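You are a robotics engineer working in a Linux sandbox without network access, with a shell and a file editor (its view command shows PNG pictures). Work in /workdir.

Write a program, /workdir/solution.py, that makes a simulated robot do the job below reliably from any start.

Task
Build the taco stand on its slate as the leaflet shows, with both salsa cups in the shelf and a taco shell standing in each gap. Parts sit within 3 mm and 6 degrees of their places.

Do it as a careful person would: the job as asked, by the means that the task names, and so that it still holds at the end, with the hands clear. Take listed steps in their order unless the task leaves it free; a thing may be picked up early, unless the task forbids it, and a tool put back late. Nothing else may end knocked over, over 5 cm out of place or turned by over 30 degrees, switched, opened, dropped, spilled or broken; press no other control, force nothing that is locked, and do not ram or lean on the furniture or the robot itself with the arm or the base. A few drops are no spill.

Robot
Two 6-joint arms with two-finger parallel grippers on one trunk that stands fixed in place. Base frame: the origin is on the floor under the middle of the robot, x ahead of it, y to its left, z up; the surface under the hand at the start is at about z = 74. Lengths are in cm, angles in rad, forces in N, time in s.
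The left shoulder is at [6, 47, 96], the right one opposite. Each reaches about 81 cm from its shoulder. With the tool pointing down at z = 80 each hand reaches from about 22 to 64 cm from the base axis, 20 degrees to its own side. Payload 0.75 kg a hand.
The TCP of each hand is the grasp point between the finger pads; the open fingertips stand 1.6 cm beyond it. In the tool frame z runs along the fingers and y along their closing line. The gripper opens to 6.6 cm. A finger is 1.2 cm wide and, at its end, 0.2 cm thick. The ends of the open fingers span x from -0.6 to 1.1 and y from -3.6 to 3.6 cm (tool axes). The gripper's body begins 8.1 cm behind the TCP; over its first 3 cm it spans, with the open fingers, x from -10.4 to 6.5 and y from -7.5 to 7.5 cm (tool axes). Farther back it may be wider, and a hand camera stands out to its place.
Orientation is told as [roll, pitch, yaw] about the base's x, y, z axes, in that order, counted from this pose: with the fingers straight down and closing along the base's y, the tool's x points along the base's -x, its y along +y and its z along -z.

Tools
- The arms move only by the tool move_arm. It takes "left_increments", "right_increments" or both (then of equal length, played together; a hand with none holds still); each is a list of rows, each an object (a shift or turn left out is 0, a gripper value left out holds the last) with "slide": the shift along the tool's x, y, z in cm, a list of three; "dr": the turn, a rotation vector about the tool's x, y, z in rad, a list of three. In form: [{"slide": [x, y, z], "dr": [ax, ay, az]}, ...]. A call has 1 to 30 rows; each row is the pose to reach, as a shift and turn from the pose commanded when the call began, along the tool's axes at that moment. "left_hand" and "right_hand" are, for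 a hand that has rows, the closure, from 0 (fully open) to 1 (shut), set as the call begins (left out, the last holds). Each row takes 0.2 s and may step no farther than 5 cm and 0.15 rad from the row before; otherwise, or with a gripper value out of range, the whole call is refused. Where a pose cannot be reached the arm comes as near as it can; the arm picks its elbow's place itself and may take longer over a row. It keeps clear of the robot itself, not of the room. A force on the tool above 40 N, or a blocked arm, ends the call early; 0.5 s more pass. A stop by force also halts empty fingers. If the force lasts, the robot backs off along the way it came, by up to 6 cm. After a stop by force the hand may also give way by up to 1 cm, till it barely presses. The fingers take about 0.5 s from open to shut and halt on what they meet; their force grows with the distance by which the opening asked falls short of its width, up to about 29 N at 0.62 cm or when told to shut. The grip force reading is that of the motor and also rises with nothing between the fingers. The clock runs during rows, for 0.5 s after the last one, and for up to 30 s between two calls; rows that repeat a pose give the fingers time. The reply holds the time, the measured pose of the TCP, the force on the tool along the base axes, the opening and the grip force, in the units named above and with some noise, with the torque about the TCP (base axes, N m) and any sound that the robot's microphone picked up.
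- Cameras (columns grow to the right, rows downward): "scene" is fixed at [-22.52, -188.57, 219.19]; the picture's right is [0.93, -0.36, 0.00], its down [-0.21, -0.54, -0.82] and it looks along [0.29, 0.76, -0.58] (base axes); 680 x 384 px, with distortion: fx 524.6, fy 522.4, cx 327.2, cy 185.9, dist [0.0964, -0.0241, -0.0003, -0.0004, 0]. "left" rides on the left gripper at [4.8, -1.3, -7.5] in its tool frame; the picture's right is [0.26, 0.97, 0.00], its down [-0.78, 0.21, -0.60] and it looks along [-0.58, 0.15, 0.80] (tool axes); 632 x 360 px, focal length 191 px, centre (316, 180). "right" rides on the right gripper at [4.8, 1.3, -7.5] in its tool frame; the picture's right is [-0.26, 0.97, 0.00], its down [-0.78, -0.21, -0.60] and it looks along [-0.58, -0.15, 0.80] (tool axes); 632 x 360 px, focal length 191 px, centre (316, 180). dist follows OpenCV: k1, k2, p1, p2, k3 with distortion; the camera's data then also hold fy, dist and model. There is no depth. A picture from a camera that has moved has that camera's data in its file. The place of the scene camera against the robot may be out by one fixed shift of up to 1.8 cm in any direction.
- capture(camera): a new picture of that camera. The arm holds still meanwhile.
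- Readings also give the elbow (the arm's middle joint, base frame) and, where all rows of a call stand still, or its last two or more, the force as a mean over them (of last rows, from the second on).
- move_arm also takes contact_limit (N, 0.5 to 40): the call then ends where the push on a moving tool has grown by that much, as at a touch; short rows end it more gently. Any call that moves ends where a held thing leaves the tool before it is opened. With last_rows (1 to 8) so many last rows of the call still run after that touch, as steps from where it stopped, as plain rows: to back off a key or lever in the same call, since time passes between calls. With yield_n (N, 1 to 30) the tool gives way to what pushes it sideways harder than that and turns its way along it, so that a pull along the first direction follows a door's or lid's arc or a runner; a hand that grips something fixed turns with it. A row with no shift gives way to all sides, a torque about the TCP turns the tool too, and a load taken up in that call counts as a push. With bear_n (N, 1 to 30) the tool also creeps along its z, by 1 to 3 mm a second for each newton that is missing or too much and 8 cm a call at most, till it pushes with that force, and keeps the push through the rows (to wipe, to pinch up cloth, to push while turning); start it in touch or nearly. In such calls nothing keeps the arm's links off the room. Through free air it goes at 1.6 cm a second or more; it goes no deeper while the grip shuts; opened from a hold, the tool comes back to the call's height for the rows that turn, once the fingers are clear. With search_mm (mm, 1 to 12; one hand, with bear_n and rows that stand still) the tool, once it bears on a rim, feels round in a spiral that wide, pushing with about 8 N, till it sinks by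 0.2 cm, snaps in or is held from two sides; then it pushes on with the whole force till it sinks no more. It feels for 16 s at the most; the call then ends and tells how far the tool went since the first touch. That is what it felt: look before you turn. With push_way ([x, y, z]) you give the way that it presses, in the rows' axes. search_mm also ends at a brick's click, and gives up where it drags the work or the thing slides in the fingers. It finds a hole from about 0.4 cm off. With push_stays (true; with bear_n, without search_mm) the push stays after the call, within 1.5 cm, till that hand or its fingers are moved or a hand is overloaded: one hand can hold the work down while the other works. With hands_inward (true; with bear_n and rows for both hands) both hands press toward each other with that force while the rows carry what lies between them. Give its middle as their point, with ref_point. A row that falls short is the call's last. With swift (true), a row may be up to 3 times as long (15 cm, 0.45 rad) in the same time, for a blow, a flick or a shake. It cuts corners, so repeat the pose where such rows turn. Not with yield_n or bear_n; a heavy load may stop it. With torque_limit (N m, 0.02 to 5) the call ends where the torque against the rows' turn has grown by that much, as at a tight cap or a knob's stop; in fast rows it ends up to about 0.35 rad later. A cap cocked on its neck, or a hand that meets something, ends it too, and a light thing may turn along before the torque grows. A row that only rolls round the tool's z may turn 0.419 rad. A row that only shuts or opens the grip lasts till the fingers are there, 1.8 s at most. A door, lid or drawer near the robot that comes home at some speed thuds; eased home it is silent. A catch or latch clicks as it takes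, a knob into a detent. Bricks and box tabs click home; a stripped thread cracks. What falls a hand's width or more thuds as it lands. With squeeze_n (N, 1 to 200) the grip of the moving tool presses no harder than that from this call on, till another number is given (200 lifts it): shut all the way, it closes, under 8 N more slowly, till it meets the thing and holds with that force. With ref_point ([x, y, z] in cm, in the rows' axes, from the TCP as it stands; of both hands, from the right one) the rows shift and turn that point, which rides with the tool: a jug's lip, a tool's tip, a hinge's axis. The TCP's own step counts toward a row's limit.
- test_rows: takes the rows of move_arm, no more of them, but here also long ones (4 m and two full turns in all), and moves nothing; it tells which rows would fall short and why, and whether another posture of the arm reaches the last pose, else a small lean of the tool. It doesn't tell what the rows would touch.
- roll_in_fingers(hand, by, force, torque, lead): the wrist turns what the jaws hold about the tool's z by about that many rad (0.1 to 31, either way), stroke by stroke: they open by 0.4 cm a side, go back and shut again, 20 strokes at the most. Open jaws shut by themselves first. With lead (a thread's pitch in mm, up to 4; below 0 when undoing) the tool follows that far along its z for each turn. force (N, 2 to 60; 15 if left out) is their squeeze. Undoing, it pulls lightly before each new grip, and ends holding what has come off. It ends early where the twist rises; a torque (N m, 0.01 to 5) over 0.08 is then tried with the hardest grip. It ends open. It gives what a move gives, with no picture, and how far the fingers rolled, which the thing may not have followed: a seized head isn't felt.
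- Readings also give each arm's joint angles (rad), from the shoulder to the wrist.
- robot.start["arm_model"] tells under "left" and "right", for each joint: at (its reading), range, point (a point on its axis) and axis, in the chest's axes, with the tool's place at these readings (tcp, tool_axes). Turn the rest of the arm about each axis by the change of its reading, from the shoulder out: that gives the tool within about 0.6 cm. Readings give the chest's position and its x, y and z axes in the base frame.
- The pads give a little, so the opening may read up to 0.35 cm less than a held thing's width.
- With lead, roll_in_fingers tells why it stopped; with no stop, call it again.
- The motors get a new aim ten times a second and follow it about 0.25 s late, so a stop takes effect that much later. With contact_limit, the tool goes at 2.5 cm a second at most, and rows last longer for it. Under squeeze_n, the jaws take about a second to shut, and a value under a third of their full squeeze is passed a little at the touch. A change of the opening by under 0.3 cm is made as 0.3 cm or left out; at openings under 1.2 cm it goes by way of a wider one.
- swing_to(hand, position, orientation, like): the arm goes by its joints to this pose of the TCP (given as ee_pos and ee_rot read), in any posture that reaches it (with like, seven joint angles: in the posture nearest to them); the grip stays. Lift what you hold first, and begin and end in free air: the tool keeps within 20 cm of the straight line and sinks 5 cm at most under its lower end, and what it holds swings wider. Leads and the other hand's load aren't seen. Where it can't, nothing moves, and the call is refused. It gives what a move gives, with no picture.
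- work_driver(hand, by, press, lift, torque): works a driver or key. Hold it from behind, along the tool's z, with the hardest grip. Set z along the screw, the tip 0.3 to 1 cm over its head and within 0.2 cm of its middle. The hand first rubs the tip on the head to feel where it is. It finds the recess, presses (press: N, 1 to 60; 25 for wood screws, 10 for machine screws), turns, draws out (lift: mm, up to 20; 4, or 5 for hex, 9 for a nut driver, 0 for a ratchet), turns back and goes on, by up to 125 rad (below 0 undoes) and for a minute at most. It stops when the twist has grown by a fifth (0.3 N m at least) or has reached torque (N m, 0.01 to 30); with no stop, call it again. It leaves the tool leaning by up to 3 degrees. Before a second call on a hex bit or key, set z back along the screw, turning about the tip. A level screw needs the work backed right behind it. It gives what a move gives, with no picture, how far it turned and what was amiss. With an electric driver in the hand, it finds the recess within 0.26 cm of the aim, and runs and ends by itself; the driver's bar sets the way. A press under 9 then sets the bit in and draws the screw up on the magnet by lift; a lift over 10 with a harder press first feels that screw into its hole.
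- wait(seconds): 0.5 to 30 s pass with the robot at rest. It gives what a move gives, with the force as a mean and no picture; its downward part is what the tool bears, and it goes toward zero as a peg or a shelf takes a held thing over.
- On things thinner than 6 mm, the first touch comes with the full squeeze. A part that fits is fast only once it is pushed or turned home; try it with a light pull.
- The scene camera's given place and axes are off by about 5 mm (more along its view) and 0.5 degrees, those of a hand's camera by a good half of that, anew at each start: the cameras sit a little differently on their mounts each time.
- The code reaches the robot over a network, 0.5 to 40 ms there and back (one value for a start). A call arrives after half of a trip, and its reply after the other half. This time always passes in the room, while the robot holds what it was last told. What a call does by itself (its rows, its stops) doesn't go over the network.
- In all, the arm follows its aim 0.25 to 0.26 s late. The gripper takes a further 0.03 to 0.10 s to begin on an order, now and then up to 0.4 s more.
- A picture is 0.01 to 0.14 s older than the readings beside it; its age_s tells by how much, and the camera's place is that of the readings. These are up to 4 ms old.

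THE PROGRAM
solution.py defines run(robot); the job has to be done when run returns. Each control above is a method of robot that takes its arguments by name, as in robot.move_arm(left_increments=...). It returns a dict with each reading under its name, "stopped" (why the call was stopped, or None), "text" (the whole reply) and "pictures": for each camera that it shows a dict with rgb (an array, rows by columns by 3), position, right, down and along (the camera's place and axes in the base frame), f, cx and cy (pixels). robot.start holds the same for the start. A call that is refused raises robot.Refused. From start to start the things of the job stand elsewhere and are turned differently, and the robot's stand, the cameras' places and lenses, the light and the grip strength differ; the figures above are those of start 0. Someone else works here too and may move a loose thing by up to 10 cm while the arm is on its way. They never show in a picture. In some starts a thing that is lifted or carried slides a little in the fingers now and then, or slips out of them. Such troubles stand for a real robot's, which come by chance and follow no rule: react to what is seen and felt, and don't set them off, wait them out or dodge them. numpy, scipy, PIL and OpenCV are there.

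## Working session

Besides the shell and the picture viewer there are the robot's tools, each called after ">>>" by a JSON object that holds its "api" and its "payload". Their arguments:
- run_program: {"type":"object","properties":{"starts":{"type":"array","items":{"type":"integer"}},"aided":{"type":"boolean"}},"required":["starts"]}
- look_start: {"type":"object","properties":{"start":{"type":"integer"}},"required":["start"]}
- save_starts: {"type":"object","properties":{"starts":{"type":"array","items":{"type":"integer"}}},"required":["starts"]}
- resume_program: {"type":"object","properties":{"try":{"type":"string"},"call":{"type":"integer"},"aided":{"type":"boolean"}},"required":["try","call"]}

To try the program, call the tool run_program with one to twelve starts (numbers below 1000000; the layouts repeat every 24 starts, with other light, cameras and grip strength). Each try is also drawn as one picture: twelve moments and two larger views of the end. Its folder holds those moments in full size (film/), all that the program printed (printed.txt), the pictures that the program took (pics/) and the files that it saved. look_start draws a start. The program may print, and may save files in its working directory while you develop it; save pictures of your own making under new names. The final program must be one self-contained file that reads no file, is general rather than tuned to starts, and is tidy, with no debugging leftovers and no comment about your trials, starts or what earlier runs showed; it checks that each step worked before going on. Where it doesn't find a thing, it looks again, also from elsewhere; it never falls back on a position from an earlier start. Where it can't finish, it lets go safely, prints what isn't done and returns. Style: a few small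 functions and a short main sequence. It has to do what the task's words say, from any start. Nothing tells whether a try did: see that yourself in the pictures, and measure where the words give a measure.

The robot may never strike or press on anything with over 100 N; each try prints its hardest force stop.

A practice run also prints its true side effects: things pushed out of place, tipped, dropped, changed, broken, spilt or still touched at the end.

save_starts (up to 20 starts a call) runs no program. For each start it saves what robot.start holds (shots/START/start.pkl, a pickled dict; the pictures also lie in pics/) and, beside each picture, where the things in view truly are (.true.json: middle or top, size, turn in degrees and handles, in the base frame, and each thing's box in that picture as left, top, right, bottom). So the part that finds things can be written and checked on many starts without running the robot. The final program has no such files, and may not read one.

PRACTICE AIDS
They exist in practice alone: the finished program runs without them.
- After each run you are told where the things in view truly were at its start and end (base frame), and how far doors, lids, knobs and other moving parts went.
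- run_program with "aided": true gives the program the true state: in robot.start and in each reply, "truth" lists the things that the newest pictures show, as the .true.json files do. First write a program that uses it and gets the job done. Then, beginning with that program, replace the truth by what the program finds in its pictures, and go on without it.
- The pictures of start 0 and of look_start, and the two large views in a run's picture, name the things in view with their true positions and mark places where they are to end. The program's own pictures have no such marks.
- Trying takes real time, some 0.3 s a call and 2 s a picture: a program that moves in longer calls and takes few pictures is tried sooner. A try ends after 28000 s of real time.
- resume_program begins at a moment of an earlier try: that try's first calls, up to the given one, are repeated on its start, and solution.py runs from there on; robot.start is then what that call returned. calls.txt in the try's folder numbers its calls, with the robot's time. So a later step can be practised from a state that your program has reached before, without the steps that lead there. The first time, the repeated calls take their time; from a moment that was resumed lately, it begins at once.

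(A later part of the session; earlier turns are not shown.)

View /workdir/tmp/m.png

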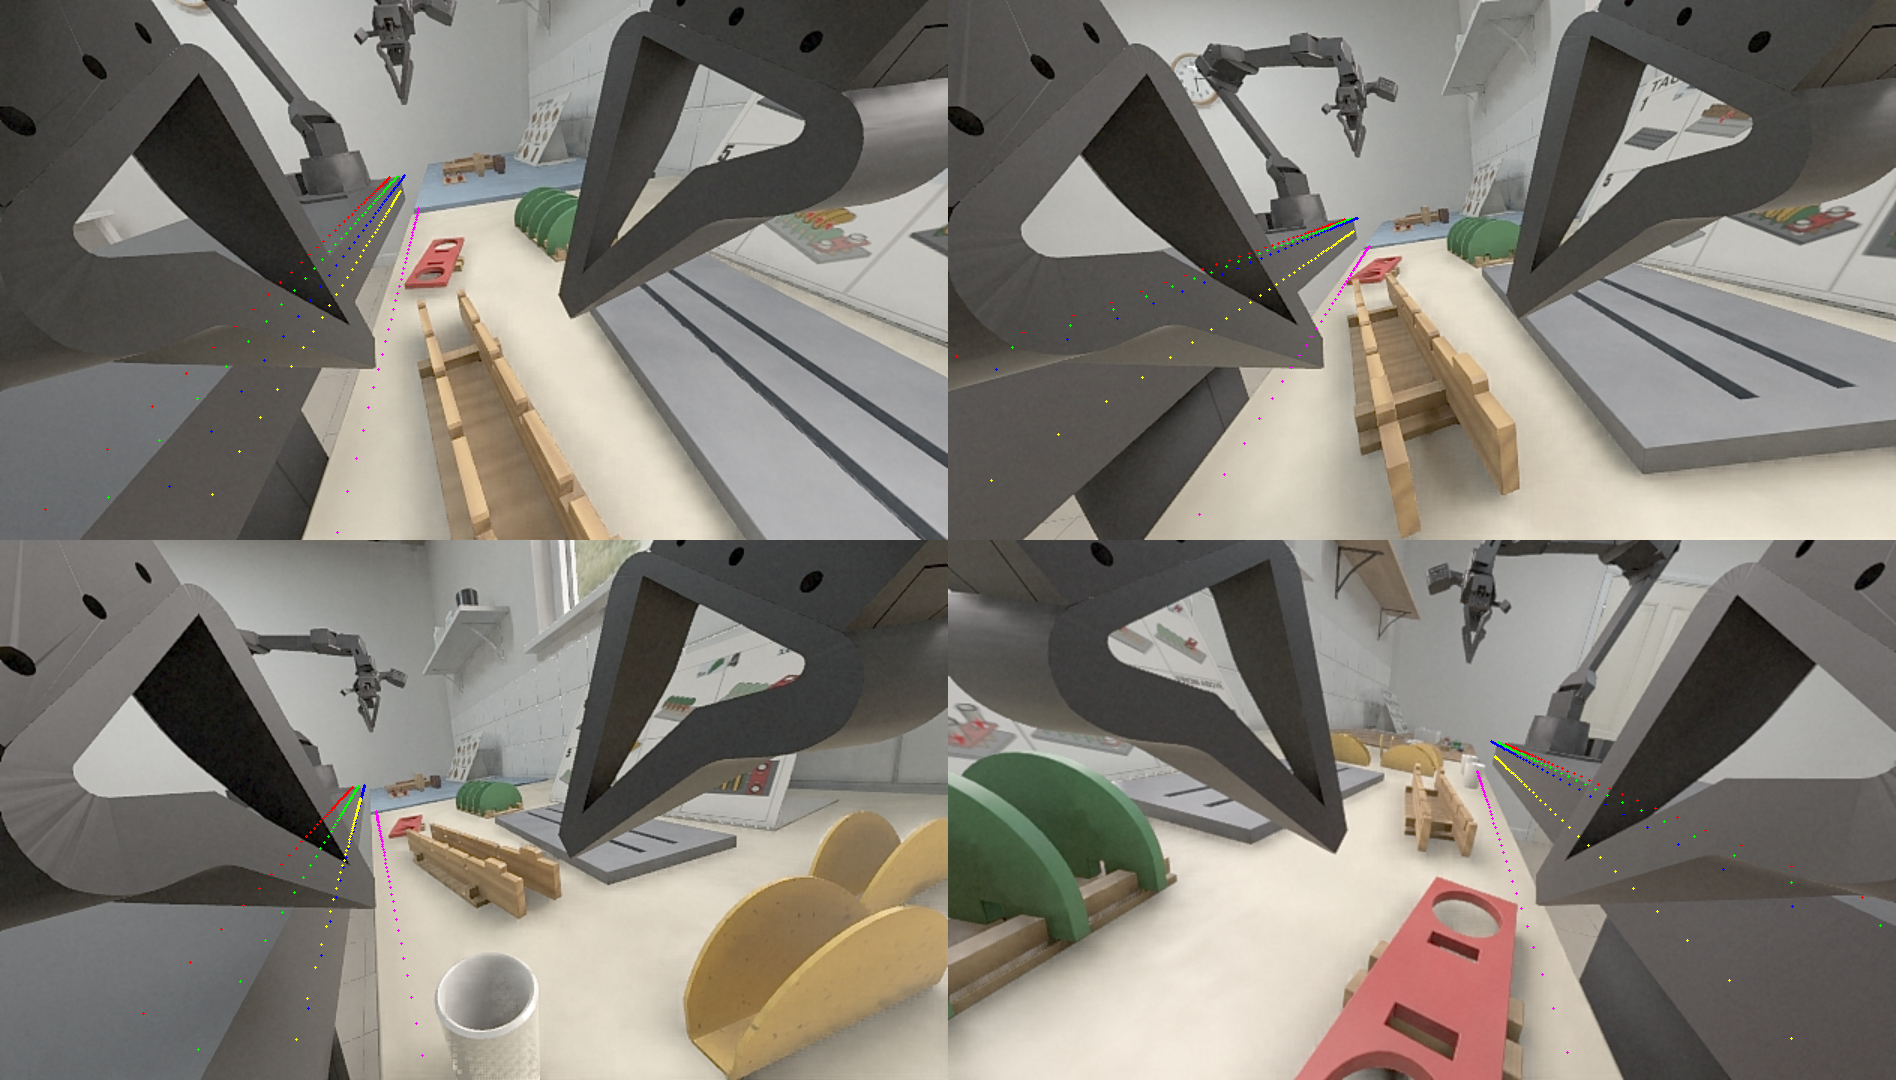

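```bash
cd /workdir && ls && cat kin.py armlib.py vis0.py
```

```text
armlib.py
ba14.pkl
cams14.pkl
col.py
deck.py
errm.py
fing.py
fing2.py
fit1.py
fit2.py
kin.py
mont.py
pics
runs
shots
show.py
solution.py
start0
tmp
tour.py
tour14.pkl
truth.py
vis0.py
import numpy as np
from scipy.spatial.transform import Rotation as Rot
R0=np.diag([-1.,1.,-1.])
def rpy(r): return Rot.from_euler('xyz',r).as_matrix()@R0
def to_rpy(R): return Rot.from_matrix(R@R0).as_euler('xyz')
def Rz(a): c,s=np.cos(a),np.sin(a); return np.array([[c,-s,0],[s,c,0],[0,0,1.]])
def Ry(a): c,s=np.cos(a),np.sin(a); return np.array([[c,0,s],[0,1,0],[-s,0,c]])
def Rx(a): c,s=np.cos(a),np.sin(a); return np.array([[1,0,0],[0,c,-s],[0,s,c]])
SH={'left':np.array([6,47,96.]),'right':np.array([6,-47,96.])}
SG={'left':-1,'right':1}
L1=np.hypot(5.955,30); A1=np.arctan2(5.955,30); L2=30.; L3=19.97
def fk(side,q):
    s=SG[side]; q1,q2,q4,q5,q6,q7=q
    B=Rz(s*q1); E=SH[side]+B@Ry(q2)@[5.955,0,30]; F=B@Ry(q2+q4); W=E+F@[0,0,30.]
    R=F@Rz(s*q5)@Ry(q6)@Rz(s*q7)
    return W+R[:,2]*L3,R
def ik(side,p,R):
    s=SG[side]; W=p-R[:,2]*L3-SH[side]; d=np.linalg.norm(W)
    if d>L1+L2-1e-6: return None
    ph=np.arctan2(W[1],W[0])
    e=np.arccos((d*d-L1*L1-L2*L2)/(2*L1*L2))
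    q2=np.arctan2(np.hypot(W[0],W[1]),W[2])-np.arctan2(L2*np.sin(e),L1+L2*np.cos(e))-A1
    q4=e+A1
    M=(Rz(ph)@Ry(q2+q4)).T@R
    q6=np.arccos(np.clip(M[2,2],-1,1)); a=np.arctan2(M[1,2],M[0,2]); b=np.arctan2(M[2,1],-M[2,0])
    return np.array([s*ph,q2,q4,s*a,q6,s*b])
CAM={'left':(np.array([4.8,-1.3,-7.5]),np.array([[0.26,0.97,0],[-0.78,0.21,-0.6],[-0.58,0.15,0.8]]).T),
     'right':(np.array([4.8,1.3,-7.5]),np.array([[-0.26,0.97,0],[-0.78,-0.21,-0.6],[-0.58,-0.15,0.8]]).T)}
import time, pickle, cv2
def reachable(side,p,R,margin=0.5):
    W=p-R[:,2]*L3-SH[side]
    if np.linalg.norm(W)>L1+L2-margin: return False
    q=ik(side,p,R)
    return q is not None and -1.8<q[1]<1.2 and q[2]<3.0 and abs(q[3])<2.9 and 0.15<q[4]<2.15 and abs(q[5])<2.9
def tool(az,tilt,roll=0.):
    return Rz(az)@Ry(-tilt)@Rz(roll)@R0
class Arm:
    def __init__(s,robot,side):
        s.robot=robot; s.side=side; s.last=robot.start
        s.p=np.array(robot.start[side+'_ee_pos'],float); s.R=rpy(robot.start[side+'_ee_rot'])
    def move(s,p,R=None,step=3.0,**kw):
        R=s.R if R is None else R
        p=np.array(p,float)
        q0=ik(s.side,s.p,s.R); q1=ik(s.side,p,R)
        n=1
        while True:
            P=[fk(s.side,q0+(q1-q0)*k/n) for k in range(n+1)]
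            if all(np.linalg.norm(a[0]-b[0])<=step and Rot.from_matrix(a[1].T@b[1]).magnitude()<0.14 for a,b in zip(P,P[1:])): break
            n+=1
        P=P[1:]
        while P:
            c,P=P[:30],P[30:]
            rows=[{'slide':list(s.R.T@(a-s.p)),'dr':list(Rot.from_matrix(s.R.T@b).as_rotvec())} for a,b in c]
            r=s.robot.move_arm(**{s.side+'_increments':rows},**kw)
            s.p,s.R=c[-1]
        s.last=r
        if r['stopped'] or np.linalg.norm(np.array(r[s.side+'_ee_pos'])-p)>2: print('!!',s.side,np.round(p,2),'->',r[s.side+'_ee_pos'],r[s.side+'_ee_rot'],r['stopped'])
        return r
# offline measuring tool: parametric prisms + edge fit
import numpy as np, cv2, pickle
from kin import *
from scipy.ndimage import map_coordinates
def pose(R=np.eye(3),p=(0,0,0)):
    T=np.eye(4); T[:3,:3]=R; T[:3,3]=p; return T
def inv(T): return pose(T[:3,:3].T,-T[:3,:3].T@T[:3,3])
def app(T,P): return P@T[:3,:3].T+T[:3,3]
def expo(v): return pose(Rot.from_rotvec(v[3:]).as_matrix(),v[:3])
def logo(T): return np.r_[T[:3,3],Rot.from_matrix(T[:3,:3]).as_rotvec()]
UPR=pose(Rx(np.pi/2))
def rect(x0,x1,y0,y1): return np.array([[x0,y0],[x1,y0],[x1,y1],[x0,y1]],float)
def circ(x,y,r,n=24): a=np.arange(n)*2*np.pi/n; return np.c_[x+r*np.cos(a),y+r*np.sin(a)]
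G=dict(gl=14.15,gw=0.55,gy=2.3,gd=1.0, rh=3.4,rs0=-12.8,rsp=4.2,rsw=0.42,rsd=1.2,rc=0.2,t0=9.5,t1=12.1,rbc=0.2,
       dny=2.3,dnw=0.52,dnh=1.3,dc=0.2,de0=0.0, sy=2.3,sw=0.55,sl=1.45,hx=5.4,hr=2.25,
       shb=0.9,sht=1.7,sh0=1.5,shl=6.35,shw=0.22,she=6.35,shp=2.0, cr=2.1,cri=1.85,crb=2.1)
def shapes(G):
    g=type('g',(),G); S={}
    S['slate']=[([rect(-16,16,-8.5,8.5)]+[rect(-g.gl,g.gl,s*g.gy-g.gw,s*g.gy+g.gw)[::-1] for s in(-1,1)],0,1.6,np.eye(4))]
    p=[(-14,g.rbc),(-14+g.rbc,0),(14-g.rbc,0),(14,g.rbc),(14,g.rh),(g.t1,g.rh),(g.t1,4.2-g.rc),(g.t1-g.rc,4.2),(g.t0+g.rc,4.2),(g.t0,4.2-g.rc),(g.t0,g.rh)]
    for k in range(4,-1,-1):
        x=g.rs0+k*g.rsp; w=g.rsw; c=g.rc
        p+=[(x+w+c,g.rh),(x+w,g.rh-c),(x+w,g.rh-g.rsd),(x-w,g.rh-g.rsd),(x-w,g.rh-c),(x-w-c,g.rh)]
    p+=[(-14,g.rh)]
    S['rail']=[([np.array(p)],-0.4,0.4,UPR)]
    p=[]
    for x in(-g.dny,g.dny):
        w=g.dnw;c=g.dc
        p+=[(x-w-c,0),(x-w,c),(x-w,g.dnh),(x+w,g.dnh),(x+w,c),(x+w+c,0)]
    a=np.linspace(0,np.pi,25)
    p+=[(5.6,-1e-4)]+list(zip(5.6*np.cos(a),g.de0+1e-3+(6.8-g.de0)*np.sin(a)))+[(-5.6,-1e-4)]
    S['divider']=[([np.array(p)],-0.3,0.3,UPR)]
    S['shelf']=[([rect(-8,8,-2.8,2.8)]+[rect(s*g.sy-g.sw,s*g.sy+g.sw,-g.sl,g.sl)[::-1] for s in(-1,1)]+[circ(s*g.hx,0,g.hr)[::-1] for s in(-1,1)],0,0.8,np.eye(4))]
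    lean=np.arctan2(g.sht-g.shb,6.15); H=6.15/np.cos(lean)
    w=np.array([(-g.shl,0),(g.shl,0)]+list(zip(g.she*np.sign(np.cos(a))*np.abs(np.cos(a))**(2/g.shp),g.sh0+(H-g.sh0)*np.abs(np.sin(a))**(2/g.shp))))
    S['shell']=[([w],-g.shw,0,pose(Rz(r))@pose(Rx(np.pi/2+lean),(0,-g.shb,0))) for r in(0,np.pi)]+[([rect(-g.shl,g.shl,-g.shb+0.1,g.shb-0.1)],0,g.shw,np.eye(4))]
    S['cup']=[([circ(0,0,g.cr),circ(0,0,g.cri)[::-1]],0,5,np.eye(4))]
    return S
def edges(prisms):
    out=[]
    for loops,z0,z1,F in prisms:
        for L in loops:
            d=np.roll(L,-1,0)-L; n=np.c_[d[:,1],-d[:,0],0*d[:,0]]/np.linalg.norm(d,axis=1)[:,None]
            A=lambda P,z: np.c_[P,np.full(len(P),z)]
            Z=np.tile([0,0,1.],(len(L),1)); M=np.roll(L,-1,0)
            for a,b,n1,n2 in[(A(L,z0),A(M,z0),n,-Z),(A(L,z1),A(M,z1),n,Z),(A(L,z0),A(L,z1),n,np.roll(n,1,0))]:
                out.append(np.stack([app(F,a),app(F,b),n1@F[:3,:3].T,n2@F[:3,:3].T],1))
    return np.concatenate(out)
def blocked(prisms,T,o,P):
    hit=np.zeros(len(P),bool)
    for loops,z0,z1,F in prisms:
        Ti=inv(T@F); a=app(Ti,o); d=app(Ti,P)-a
        lo=np.r_[loops[0].min(0),z0]; hi=np.r_[loops[0].max(0),z1]
        with np.errstate(all='ignore'): t0=(lo-a)/d; t1=(hi-a)/d
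        tn=np.maximum(np.minimum(t0,t1).max(1),0); tf=np.minimum(np.maximum(t0,t1).min(1),1)
        i=np.flatnonzero((tn<tf)&~hit)
        if not len(i): continue
        s=(a+d[i]*(tn[i,None]+1e-6))[:,:2]; e=d[i,:2]*(tf-tn)[i,None]
        A=np.concatenate(loops); B=np.concatenate([np.roll(L,-1,0) for L in loops])-A
        r=A[None]-s[:,None]
        with np.errstate(all='ignore'):
            den=e[:,None,0]*B[None,:,1]-e[:,None,1]*B[None,:,0]
            t=(r[...,0]*B[None,:,1]-r[...,1]*B[None,:,0])/den; u=(r[...,0]*e[:,None,1]-r[...,1]*e[:,None,0])/den
        c=(u>=0)&(u<1)&(t>0)
        hit[i]=(c&(t<1)).any(1)|(c.sum(1)%2==1)
    return hit
F_,CX,CY=191.2,315.5,179.5
def proj(Tc,P):
    Q=app(inv(Tc),P); return np.c_[CX+F_*Q[:,0]/Q[:,2],CY+F_*Q[:,1]/Q[:,2]],Q[:,2]
def campose(pic):
    R=np.c_[pic['right'],pic['down'],pic['along']]; return pose(Rot.from_matrix(R).as_matrix(),pic['position'])
KIND={'slate base':'slate','slotted rail':'rail','green divider':'divider','red cup shelf':'shelf','salsa cup':'cup','taco shell':'shell'}
def truth_objs(truth):
    o=[]
    for t in truth:
        if t['name'] in KIND:
            k=KIND[t['name']]; y=np.radians(t['yaw'])+(np.pi/2 if k in('shelf','shell') else 0)
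            o.append([k,pose(Rz(y),[t['centre'][0],t['centre'][1],t['foot_top_z'][0]])])
    return o
def samples(S,E,objs,Tc,mask,step=4):
    out=[]; o=Tc[:3,3]
    for j,(k,T) in enumerate(objs):
        e=E[k]; a=app(T,e[:,0]); b=app(T,e[:,1]); n1=e[:,2]@T[:3,:3].T; n2=e[:,3]@T[:3,:3].T
        f1=((o-a)*n1).sum(1)>0; f2=((o-a)*n2).sum(1)>0; smooth=(n1*n2).sum(1)>0.9
        ua,za=proj(Tc,a); ub,zb=proj(Tc,b)
        ok=np.flatnonzero((f1|f2)&(~smooth|(f1!=f2))&(np.maximum(za,zb)>2))
        n=np.clip(np.linalg.norm(a-b,axis=1)*F_/np.maximum((za+zb)/2,8)/step,0,100)[ok]; n=np.where(n>0.4,np.ceil(n),0).astype(int)
        ei=np.repeat(ok,n); 
        if not len(ei): continue
        t=np.concatenate([(np.arange(m)+.5)/m for m in n if m])
        P=a[ei]+(b-a)[ei]*t[:,None]; u,z=proj(Tc,P)
        v=(z>2)&(u[:,0]>4)&(u[:,0]<627)&(u[:,1]>4)&(u[:,1]<355)
        v[v]&=~mask[u[v,1].astype(int),u[v,0].astype(int)]
        ei,t,P,u=ei[v],t[v],P[v],u[v]
        Q=P+0.01*(n1+n2)[ei]; v=np.ones(len(P),bool)
        for k2,T2 in objs:
            if v.any(): v[v]&=~blocked(S[k2],T2,o,Q[v])
        ei,t,P,u=ei[v],t[v],P[v],u[v]
        d=proj(Tc,P+(b-a)[ei]*1e-3)[0]-u; d/=np.linalg.norm(d,axis=1)[:,None]+1e-12
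        out.append(dict(j=j,ei=ei,t=t,u=u,d=d,n=np.c_[d[:,1],-d[:,0]],P=P))
    return out
def profile(img,u,d,n,R,h=0.5):
    s=np.arange(-R-1,R+1+1e-6,h); acc=0
    for w in(-1,0,1):
        X=u[:,None]+n[:,None]*s[None,:,None]+w*d[:,None]
        acc=acc+cv2.remap(img,X[...,0].astype(np.float32),X[...,1].astype(np.float32),cv2.INTER_LINEAR,borderMode=cv2.BORDER_REPLICATE)
    k=int(round(1/h)); acc=acc/3
    g=acc[:,2*k:]-acc[:,:-2*k]
    return s[k:-k],g,acc[:,k:-k]
def draw(pic,sm,scale=2):
    im=cv2.resize(cv2.cvtColor(pic['rgb'],cv2.COLOR_RGB2BGR),None,fx=scale,fy=scale,interpolation=cv2.INTER_CUBIC)
    for s in sm:
        for u in s['u']: cv2.circle(im,tuple(int(x) for x in np.round(((u+.5)*scale-.5)*8)),8,(255,0,255),-1,cv2.LINE_AA,3)
    return cv2.rotate(im,cv2.ROTATE_180)
def cast(S,objs,o,D):
    """nearest hit: distance, object index, normal"""
    best=np.full(len(D),np.inf); who=np.full(len(D),-1); N=np.tile([0,0,1.],(len(D),1))
    for j,(k,T) in enumerate(objs):
      for loops,z0,z1,F in S[k]:
        Tf=T@F; a=app(inv(Tf),o); d=D@Tf[:3,:3]; d=np.where(np.abs(d)<1e-9,1e-9,d)
        lo=np.r_[loops[0].min(0)-1e-3,z0]; hi=np.r_[loops[0].max(0)+1e-3,z1]
        t0=(lo-a)/d; t1=(hi-a)/d
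        tn=np.maximum(np.minimum(t0,t1).max(1),0); tf=np.maximum(t0,t1).min(1)
        i=np.flatnonzero((tn<tf)&(tn<best))
        if not len(i): continue
        A=np.concatenate(loops)-a[:2]; B=np.concatenate([np.roll(L,-1,0)-L for L in loops]); e=d[i]
        den=e[:,:1]*B[:,1]-e[:,1:2]*B[:,0]; den=np.where(np.abs(den)<1e-12,1e-12,den)
        t=(A[:,0]*B[:,1]-A[:,1]*B[:,0])/den; u=(A[:,0]*e[:,1:2]-A[:,1]*e[:,:1])/den
        c=(u>=0)&(u<1)&(t>tn[i,None]); cap=c.sum(1)%2==1
        t=np.where(c,t,np.inf); m=t.argmin(1); th=np.where(cap,tn[i],t[np.arange(len(i)),m])
        n=np.where(cap[:,None],np.c_[0*e[:,:2],-np.sign(e[:,2])],np.c_[B[m,1],-B[m,0],0*th.clip(0,1)]/np.linalg.norm(B[m],axis=1)[:,None])
        ok=(th<=tf[i])&(th<best[i]); i=i[ok]
        best[i]=th[ok]; who[i]=j; N[i]=n[ok]@Tf[:3,:3].T
    return best,who,N
def rays(Tc,u):
    D=np.c_[(u[:,0]-CX)/F_,(u[:,1]-CY)/F_,np.ones(len(u))]@Tc[:3,:3].T
    return D/np.linalg.norm(D,axis=1)[:,None]
```

```bash
cd /workdir && cat fit2.py errm.py fing2.py truth.py show.py mont.py
```

```text
from vis0 import *
from mont import mont
import truth as tr, sys
np.set_printoptions(precision=2,suppress=True,linewidth=170)
import vis0
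from fit1 import log,masks,jac
COL={'slate':(-.39,-1.2,-.06,.15),'rail':(-.17,-.85,.22,-.3),'divider':(-.5,-1.,-.55,-.32),'shelf':(-.92,-1.5,.88,.03),'shell':(-.3,-.68,.2,-.55),'cup':(.1,-.3,-.04,.08),'rack':(-.7,-1.2,.17,-.25),'drack':(-.7,-1.2,.17,-.25),'rest':(-.4,-1.,.17,-.25)}
G.update(kx=7.0,kw=0.45,dkx=3.9,dkw=0.45,dkl=9.2,dkh=4.4,ry=1.1,rw=0.5)
def shapes2(G):
    S=shapes(G); g=type('g',(),G); I=np.eye(4)
    S['rack']=[([rect(-9,9,-3.7,3.7)],0,.6,I),([rect(s*g.kx-g.kw,s*g.kx+g.kw,-3.7,3.7) for s in(-1,)],.6,1.7,I),([rect(g.kx-g.kw,g.kx+g.kw,-3.7,3.7)],.6,1.7,I)]
    S['drack']=[([rect(-g.dkh,g.dkh,-g.dkl,g.dkl)],0,.6,I)]+[([rect(s*g.dkx-g.dkw,s*g.dkx+g.dkw,-g.dkl,g.dkl)],.6,1.7,I) for s in(-1,1)]
    S['rest']=[([rect(s*g.ry-g.rw,s*g.ry+g.rw,-3.6,3.6)],0,1.2,I) for s in(-1,1)]
    return S
objs=truth_objs(tr.truth(14))
def meanpose(k,z=74):
    Ts=[T for kk,T in objs if kk==k]; p=np.mean([T[:3,3] for T in Ts],0); p[2]=z; return pose(Ts[0][:3,:3],p)
objs+=[['rack',meanpose('rail')],['drack',meanpose('divider')],['rest',meanpose('shelf')]]
WH=np.array([[0,1,0],[1,-1,0],[0,-1,1.]])*np.array([1,2.5,2.5])[:,None]
def predict(S,objs,Tc,u):
    D=rays(Tc,u); t,w,N=cast(S,objs,Tc[:3,3],D); P=Tc[:3,3]+D*np.where(w<0,0,t)[:,None]
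    C=np.array([COL[k] for k,_ in objs]+[(0,0,0,0)])[w]
    lum=C[:,1]+(C[:,0]-C[:,1])*np.clip(N[:,2],0,1)
    for j,(k,T) in enumerate(objs):
        m=w==j
        if k=='slate':
            L=app(inv(T),P[m]); lum[m]=np.where((np.abs(L[:,0])<15)&(np.abs(L[:,1])<5)&(L[:,2]<1.59),-1.6,lum[m])
        if k=='cup':
            L=app(inv(T),P[m]); lum[m]=np.where((np.hypot(L[:,0],L[:,1])<1.95)&(L[:,2]<4.99),-.4,lum[m])
    return np.c_[lum,2.5*C[:,2],2.5*C[:,3]]
def response(l,S,E,objs,Tc,R,step=4):
    img=l['pic']['rgb'].astype(np.float32); mask=masks[l['side']]
    sm=samples(S,E,objs,Tc,mask,step); cat=lambda k:np.concatenate([s[k] for s in sm])
    u,d,n,P=cat('u'),cat('d'),cat('n'),cat('P'); J=np.concatenate([np.full(len(s['u']),s['j']) for s in sm]); ei,t=cat('ei'),cat('t')
    c=predict(S,objs,Tc,np.r_[u+n*.9,u-n*.9]); e=c[:len(u)]-c[len(u):]; m=np.linalg.norm(e,axis=1); ok=m>0.15
    u,d,n,P,J,ei,t,e,m=[a[ok] for a in(u,d,n,P,J,ei,t,e,m)]
    s,g,c=profile(img,u,d,n,R); loc=cv2.blur(c,(13,1))+6
    g=(g/loc)@WH.T; a=(g*(e/m[:,None])[:,None]).sum(2).clip(0); cos2=a**2/((g**2).sum(2)+1e-4)
    r=a/(a+0.25*m[:,None])*cos2**2
    return dict(s=s,r=r,a=a,u=u,n=n,P=P,j=J,ei=ei,t=t)
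def peaks(o,pred,sig):
    s=o['s']; a=o['a']; w=o['r']*np.exp(-.5*((s[None]-pred[:,None])/sig)**2)
    pk=np.zeros_like(a,bool); pk[:,1:-1]=(a[:,1:-1]>=a[:,:-2])&(a[:,1:-1]>a[:,2:])
    w=w*pk; k=w.argmax(1).clip(1,len(s)-2); i=np.arange(len(k))
    off=0.5*(a[i,k-1]-a[i,k+1])/(a[i,k-1]-2*a[i,k]+a[i,k+1]-1e-9)
    return s[k]+0.5*off.clip(-.5,.5),w[i,k]
def fitcam(l,S,E,objs,Tc):
    for R,sig in[(24,None),(10,None),(6,2.5),(4,1.5),(3,1)]:
        o=response(l,S,E,objs,Tc,R); J=jac(Tc,o['P'],o['n']); s=o['s']
        if sig is None:
            rng=np.random.default_rng(0); mb=cv2.GaussianBlur(o['r'].astype(np.float32),(0,0),sigmaX=R/6,sigmaY=0.01); mu=np.zeros(6); sd=np.array([.5,.5,.5,.035,.035,.035])*R/24; C=np.diag(sd**2)
            for it in range(8):
                X=rng.multivariate_normal(mu,C,1500); idx=np.clip(np.round((X@J.T+R)*2).astype(int),0,len(s)-1)
                sc=mb[np.arange(len(J))[None],idx].mean(1); b=X[np.argsort(-sc)[:60]]; mu=b.mean(0); C=np.cov(b.T)*1.5
            Tc=Tc@expo(mu); continue
        x=np.zeros(6)
        for it in range(5):
            d,W=peaks(o,J@x,sig)
            x=np.linalg.solve(J.T@(J*W[:,None])+np.diag([1,1,1,100,100,100]),J.T@(W*d))
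        Tc=Tc@expo(x)
    return Tc,W.mean()
if __name__=='__main__':
    S=shapes2(G); E={k:edges(v) for k,v in S.items()}
    cams={}
    for i,l in enumerate(log):
        if i<6: continue
        T0=campose(l['pic'])
        if l['side']=='left':
            Tt=pose(rpy(l['read'][l['side']+'_ee_rot']),l['read'][l['side']+'_ee_pos']); T0=pose(p=(.5,.6,0))@Tt@pose(Rz(-.065))@inv(Tt)@T0
        cams[i],q=fitcam(l,S,E,objs,T0); print(i,round(q,2),end='; ')
    keys=list(G); ids=list(cams); nc=len(ids); no=len(objs); NV=6*nc+3*no+len(keys)
    O0=[T.copy() for k,T in objs]; G0=dict(G)
    for it,sig in enumerate([3,3,2.5,2,2,1.5,1.5,1,1,1]):
        S=shapes2(G); E={k:edges(v) for k,v in S.items()}
        dE=[]
        for k in keys:
            E2={kk:edges(v) for kk,v in shapes2({**G,k:G[k]+1e-4}).items()}; dE.append({kk:(E2[kk][:,:2]-E[kk][:,:2])/1e-4 for kk in E})
        H=np.zeros((NV,NV)); b=np.zeros(NV); qs=[]
        for c,i in enumerate(ids):
            Tc=cams[i]; o=response(log[i],S,E,objs,Tc,int(3*sig)+1,3); d,W=peaks(o,0*o['t'],sig*1.5); qs.append(W.mean())
            J=np.zeros((len(d),NV)); Jc=jac(Tc,o['P'],o['n']); J[:,6*c:6*c+6]=Jc; a=-Jc[:,:3]@Tc[:3,:3].T
            for j,(k,T) in enumerate(objs):
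                m=o['j']==j
                if not m.any(): continue
                J[m,6*nc+3*j:6*nc+3*j+3]=np.c_[a[m,:2],np.cross(o['P'][m]-T[:3,3],a[m])[:,2]]
                for q in range(len(keys)):
                    de=dE[q][k][o['ei'][m]]; t=o['t'][m,None]; J[m,6*nc+3*no+q]=(((de[:,0]*(1-t)+de[:,1]*t)@T[:3,:3].T)*a[m]).sum(1)
            H+=J.T@(J*W[:,None]); b+=J.T@(W*d)
        pw=np.r_[np.tile([1,1,1,100,100,100],nc),np.tile([300,300,1e4],no),np.full(len(keys),3.)]
        pr=np.r_[np.zeros(6*nc),np.concatenate([[*(O0[j]-objs[j][1])[:2,3],logo(O0[j]@inv(objs[j][1]))[5]] for j in range(no)]),np.zeros(len(keys))]
        C=np.linalg.inv(H+np.diag(pw)); x=C@(b+pw*pr)*(1.5 if it<7 else 1)
        for c,i in enumerate(ids): cams[i]=cams[i]@expo(x[6*c:6*c+6])
        for j in range(no):
            v=x[6*nc+3*j:6*nc+3*j+3]; T=objs[j][1]; objs[j][1]=pose(Rz(v[2])@T[:3,:3],T[:3,3]+[v[0],v[1],0])
        for q,k in enumerate(keys): G[k]+=x[6*nc+3*no+q]
        print(it,np.mean(qs))
    print(' '.join('%s=%.3f(%.2f)'%(k,G[k],np.sqrt(C[6*nc+3*no+q,6*nc+3*no+q])) for q,k in enumerate(keys)))
    print(np.array(qs))
    pickle.dump((cams,objs,G),open('ba14.pkl','wb'))
    S=shapes2(G); E={k:edges(v) for k,v in S.items()}
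    def dr(i,x,y): return draw(log[i]['pic'],samples(S,E,objs,cams[i],masks[log[i]['side']]),2.4)[int(y*2.4):int((y+190)*2.4),int(x*2.4):int((x+400)*2.4)]
    mont([dr(11,150,170),dr(21,110,170),dr(32,230,170),dr(33,150,170),dr(42,200,170),dr(39,150,170)],'tmp/m.png',2)
from vis0 import *
np.set_printoptions(precision=2,suppress=True,linewidth=170)
log=pickle.load(open('tour14.pkl','rb')); cams,objs,G=pickle.load(open('ba14.pkl','rb'))
def frames(side,q):
    s=SG[side]; q1,q2,q4,q5,q6,q7=q
    B=Rz(s*q1); E=SH[side]+B@Ry(q2)@[5.955,0,30]; F=B@Ry(q2+q4); W=E+F@[0,0,30.]
    F5=F@Rz(s*q5); R=F5@Ry(q6)@Rz(s*q7)
    return np.array([SH[side],SH[side],E,W,W,W]),np.array([[0,0,s],B[:,1],B[:,1],s*F[:,2],F5[:,1],s*R[:,2]]),W+R[:,2]*L3,R
def grav(side,q):
    P,A,p,R=frames(side,q)
    ms=[(1,(P[1]+P[2])/2,.8),(2,(P[2]+P[3])/2,.75),(5,P[3]+R@[-.6,0,8],.85)]
    return np.array([sum(m*9.81*np.cross(c-P[j],[0,0,-1])@A[j]/100 for k,c,m in ms if k>=j) for j in range(6)])
if __name__=='__main__':
  for side in('right','left'):
    rows=[];Y=[];info=[]
    for i,Tc in cams.items():
        l=log[i]
        if l['side']!=side: continue
        q=np.array(l['read'][side+'_joint angles'])[[0,1,3,4,5,6]]; P,A,p,R=frames(side,q)
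        T0=campose(l['pic']); D=Tc@inv(T0); y=np.r_[app(D,p)-p,logo(D)[3:]*20]
        J=np.r_[np.cross(A,p-P).T,A.T*20]; g=grav(side,q)
        qc=ik(side,*l['cmd']); 
        if abs(qc[3]-q[3])>2: qc[3]-=np.pi*np.sign(qc[3]-q[3]); qc[4]*=-1; qc[5]-=np.pi*np.sign(qc[5]-q[5])
        M=np.zeros((6,6)); M[:3,:3]=T0[:3,:3]; M[3:,3:]=T0[:3,:3]*20; M[:3,3:]=np.cross(T0[:3,:3].T,p-T0[:3,3]).T
        rows.append((J,J*g,J*np.tanh(g/.05),M,np.eye(6)*[1,1,1,20,20,20],J*np.clip((qc-q)/.01,-1,1))); Y.append(y); info.append((i,np.degrees(np.linalg.solve(J,y)),g,np.degrees(qc-q)))
    Y=np.concatenate(Y)
    for name,use in[('off',[0,3]),('off+sag',[0,1,3]),('off+sag+lash',[0,1,2,3]),('+base',[0,1,2,3,4]),('+dir',[0,1,2,3,5])]:
        X=np.concatenate([np.concatenate([r[u] for u in use],1) for r in rows])
        sd=np.concatenate([[[.04]*6,[.02]*6,[.01]*6,[.2]*3+[.005]*3,[.3]*3+[.005]*3,[.01]*6][u] for u in use])
        x=np.linalg.solve(X.T@X/.1**2+np.diag(sd**-2.),X.T@Y/.1**2); r=(Y-X@x).reshape(-1,6)
        print(side,name,'rms pos',r[:,:3].std(0),'rot deg',np.degrees(r[:,3:].std(0)/20))
        if len(use)>=4:
            for k,u in enumerate(use): print('    ',u,np.degrees(x[6*k:6*k+6]) if u not in(3,4) else np.r_[x[6*k:6*k+3],np.degrees(x[6*k+3:6*k+6])])
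    for a in info[::2]: print(*a)
from vis0 import *
from mont import mont
from scipy.optimize import least_squares
np.set_printoptions(precision=2,suppress=True,linewidth=170)
def mount(side):
    s=1 if side=='right' else -1
    return pose(Rot.from_matrix(np.array([[-0.2559*s,0.9667,0],[-0.7760,-0.2054*s,-0.5964],[-0.5765,-0.1526*s,0.8027]]).T).as_matrix(),(4.85,1.29*s,-7.39))
data=[]
for i in range(24):
    s=pickle.load(open(f'shots/{i}/start.pkl','rb'))
    for side in('left','right'): data.append(((i,side),side,6.6,s['pictures'][side]))
for i in(22,10,21):
    for p in pickle.load(open(f'runs/006_start{i}/log.pkl','rb'))[1]:
        if p['w']>1: data.append(((i,p['side']),p['side'],p['w'],p['pic']))
ids=sorted({d[0] for d in data})
def verts(g,w,sg):
    x0,x1,t,z,a0,a1,yi,yo,b0,b1,y0=g
    return np.array([(x0,y0,z),(x1,y0,z),(x0,t,z),(x1,t,z),(a0,yi,-3.6),(a1,yi,-3.6),(b0,yo,-3.6),(b1,yo,-3.6)])*[1,sg,1]+[0,sg*w/2,0]
g=np.array([-.55,.55,.2,1.7,-1.7,1.7,.55,2.25,-1.7,1.7,0]); m=np.zeros((len(ids),6))
def outline(g,w,Tc):
    out=[]
    for sg in(1,-1):
        V=verts(g,w,sg); u,_=proj(Tc,V); h=cv2.convexHull(u.astype(np.float32),returnPoints=False).ravel()
        for a,b in zip(h,np.roll(h,-1)):
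            if a>3 and b>3: continue
            if a>3: a,b=b,a
            L=np.linalg.norm(u[a]-u[b]); d=(u[b]-u[a])/L; n=np.array([d[1],-d[0]]); n*=np.sign(n@(u[a]-u.mean(0)))
            if L<8: continue
            for t in (np.linspace(.06,.7,10) if b>3 else [.3,.5,.7]): out.append((sg,a,b,t,*n,*d))
    return np.array(out)
def pts(g,w,Tc,o):
    V=np.array([verts(g,w,1),verts(g,w,-1)])[(o[:,0]<0)*1]; i=np.arange(len(o))
    return proj(Tc,V[i,o[:,1].astype(int)]*(1-o[:,3:4])+V[i,o[:,2].astype(int)]*o[:,3:4])[0]
for R in(22,12,6,4,3):
    obs=[]
    for k,side,w,pic in data:
        c=ids.index(k); Tc=mount(side)@expo(m[c]); o=outline(g,w,Tc); u=pts(g,w,Tc,o)
        s,gr,cc=profile(pic['rgb'].astype(np.float32),u,o[:,6:8],o[:,4:6],R); a=gr.mean(2); j=a.argmax(1).clip(1,len(s)-2); i=np.arange(len(j))
        d=s[j]+.25*((a[i,j-1]-a[i,j+1])/(a[i,j-1]-2*a[i,j]+a[i,j+1]-1e-6)).clip(-1,1); ok=a[i,j]>20
        obs.append((c,side,w,o[ok],(u+o[:,4:6]*d[:,None])[ok]))
    def res(g,mc,ob): c,side,w,o,U=ob; return ((pts(g,w,mount(side)@expo(mc),o)-U)*o[:,4:6]).sum(1)
    for it in range(6):
        N=len(g)+6*len(ids); H=np.diag(np.r_[np.full(len(g),1.),np.tile([1/.3**2]*3+[1/.005**2]*3,len(ids))]); b=-H@np.r_[0*g,m.ravel()]; rr=[]
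        for ob in obs:
            c=ob[0]; r=res(g,m[c],ob); J=np.c_[np.array([(res(g+e*1e-4,m[c],ob)-r)/1e-4 for e in np.eye(len(g))]).T,np.array([(res(g,m[c]+e*1e-5,ob)-r)/1e-5 for e in np.eye(6)]).T]
            W=1/(1+(r/(R/4))**2); ix=np.r_[np.arange(len(g)),len(g)+6*c+np.arange(6)]; H[np.ix_(ix,ix)]+=J.T@(J*W[:,None]); b[ix]-=J.T@(W*r); rr.append(np.median(np.abs(r)))
        x=np.linalg.solve(H,b); g=g+x[:len(g)]; m+=x[len(g):].reshape(-1,6)
    print(R,g,np.median(rr),np.max(rr))
print(m[:,:3].mean(0),m[:,:3].std(0),np.degrees(m[:,3:].std(0)))
for k in[(14,'left'),(14,'right')]: print(k,m[ids.index(k)])
ims=[]
for k,side,w,pic in [data[i] for i in(0,1,52,55)]:
    Tc=mount(side)@expo(m[ids.index(k)]); ims.append(draw(pic,[{'u':pts(g,w,Tc,outline(g,w,Tc))}],2.)[100:540,250:1050])
mont(ims,'tmp/m.png',2)
import json,glob,pickle,numpy as np
def truth(i):
    T={}
    for f in glob.glob(f'shots/{i}/pics/*.true.json'):
        for t in json.load(open(f))['things']:
            T[(t['name'],tuple(t['centre']))]=t
    return list(T.values())
import pickle,cv2,sys,numpy as np
from mont import mont
def up(l): return cv2.rotate(cv2.cvtColor(l['pic']['rgb'],cv2.COLOR_RGB2BGR),cv2.ROTATE_180)
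if __name__=='__main__':
    log=pickle.load(open(sys.argv[1],'rb'))
    idx=eval(sys.argv[2]); ims=[]
    for i in idx:
        im=up(log[i]); cv2.putText(im,str(i),(5,20),0,0.7,(0,255,255),2); ims.append(im)
    mont(ims,'tmp/m.png',int(sys.argv[3]),float(sys.argv[4]))
import sys, cv2, numpy as np
def mont(files, out, cols=3, scale=1.0):
    ims=[cv2.imread(f) if isinstance(f,str) else f for f in files]
    ims=[cv2.resize(i,None,fx=scale,fy=scale,interpolation=cv2.INTER_CUBIC if scale>1 else cv2.INTER_AREA) for i in ims]
    h=max(i.shape[0] for i in ims); w=max(i.shape[1] for i in ims)
    rows=(len(ims)+cols-1)//cols
    M=np.zeros((rows*h,cols*w,3),np.uint8)
    for k,i in enumerate(ims):
        M[(k//cols)*h:(k//cols)*h+i.shape[0],(k%cols)*w:(k%cols)*w+i.shape[1]]=i
    cv2.imwrite(out,M)
if __name__=='__main__':
    mont(sys.argv[4:],sys.argv[1],int(sys.argv[2]),float(sys.argv[3]))
```

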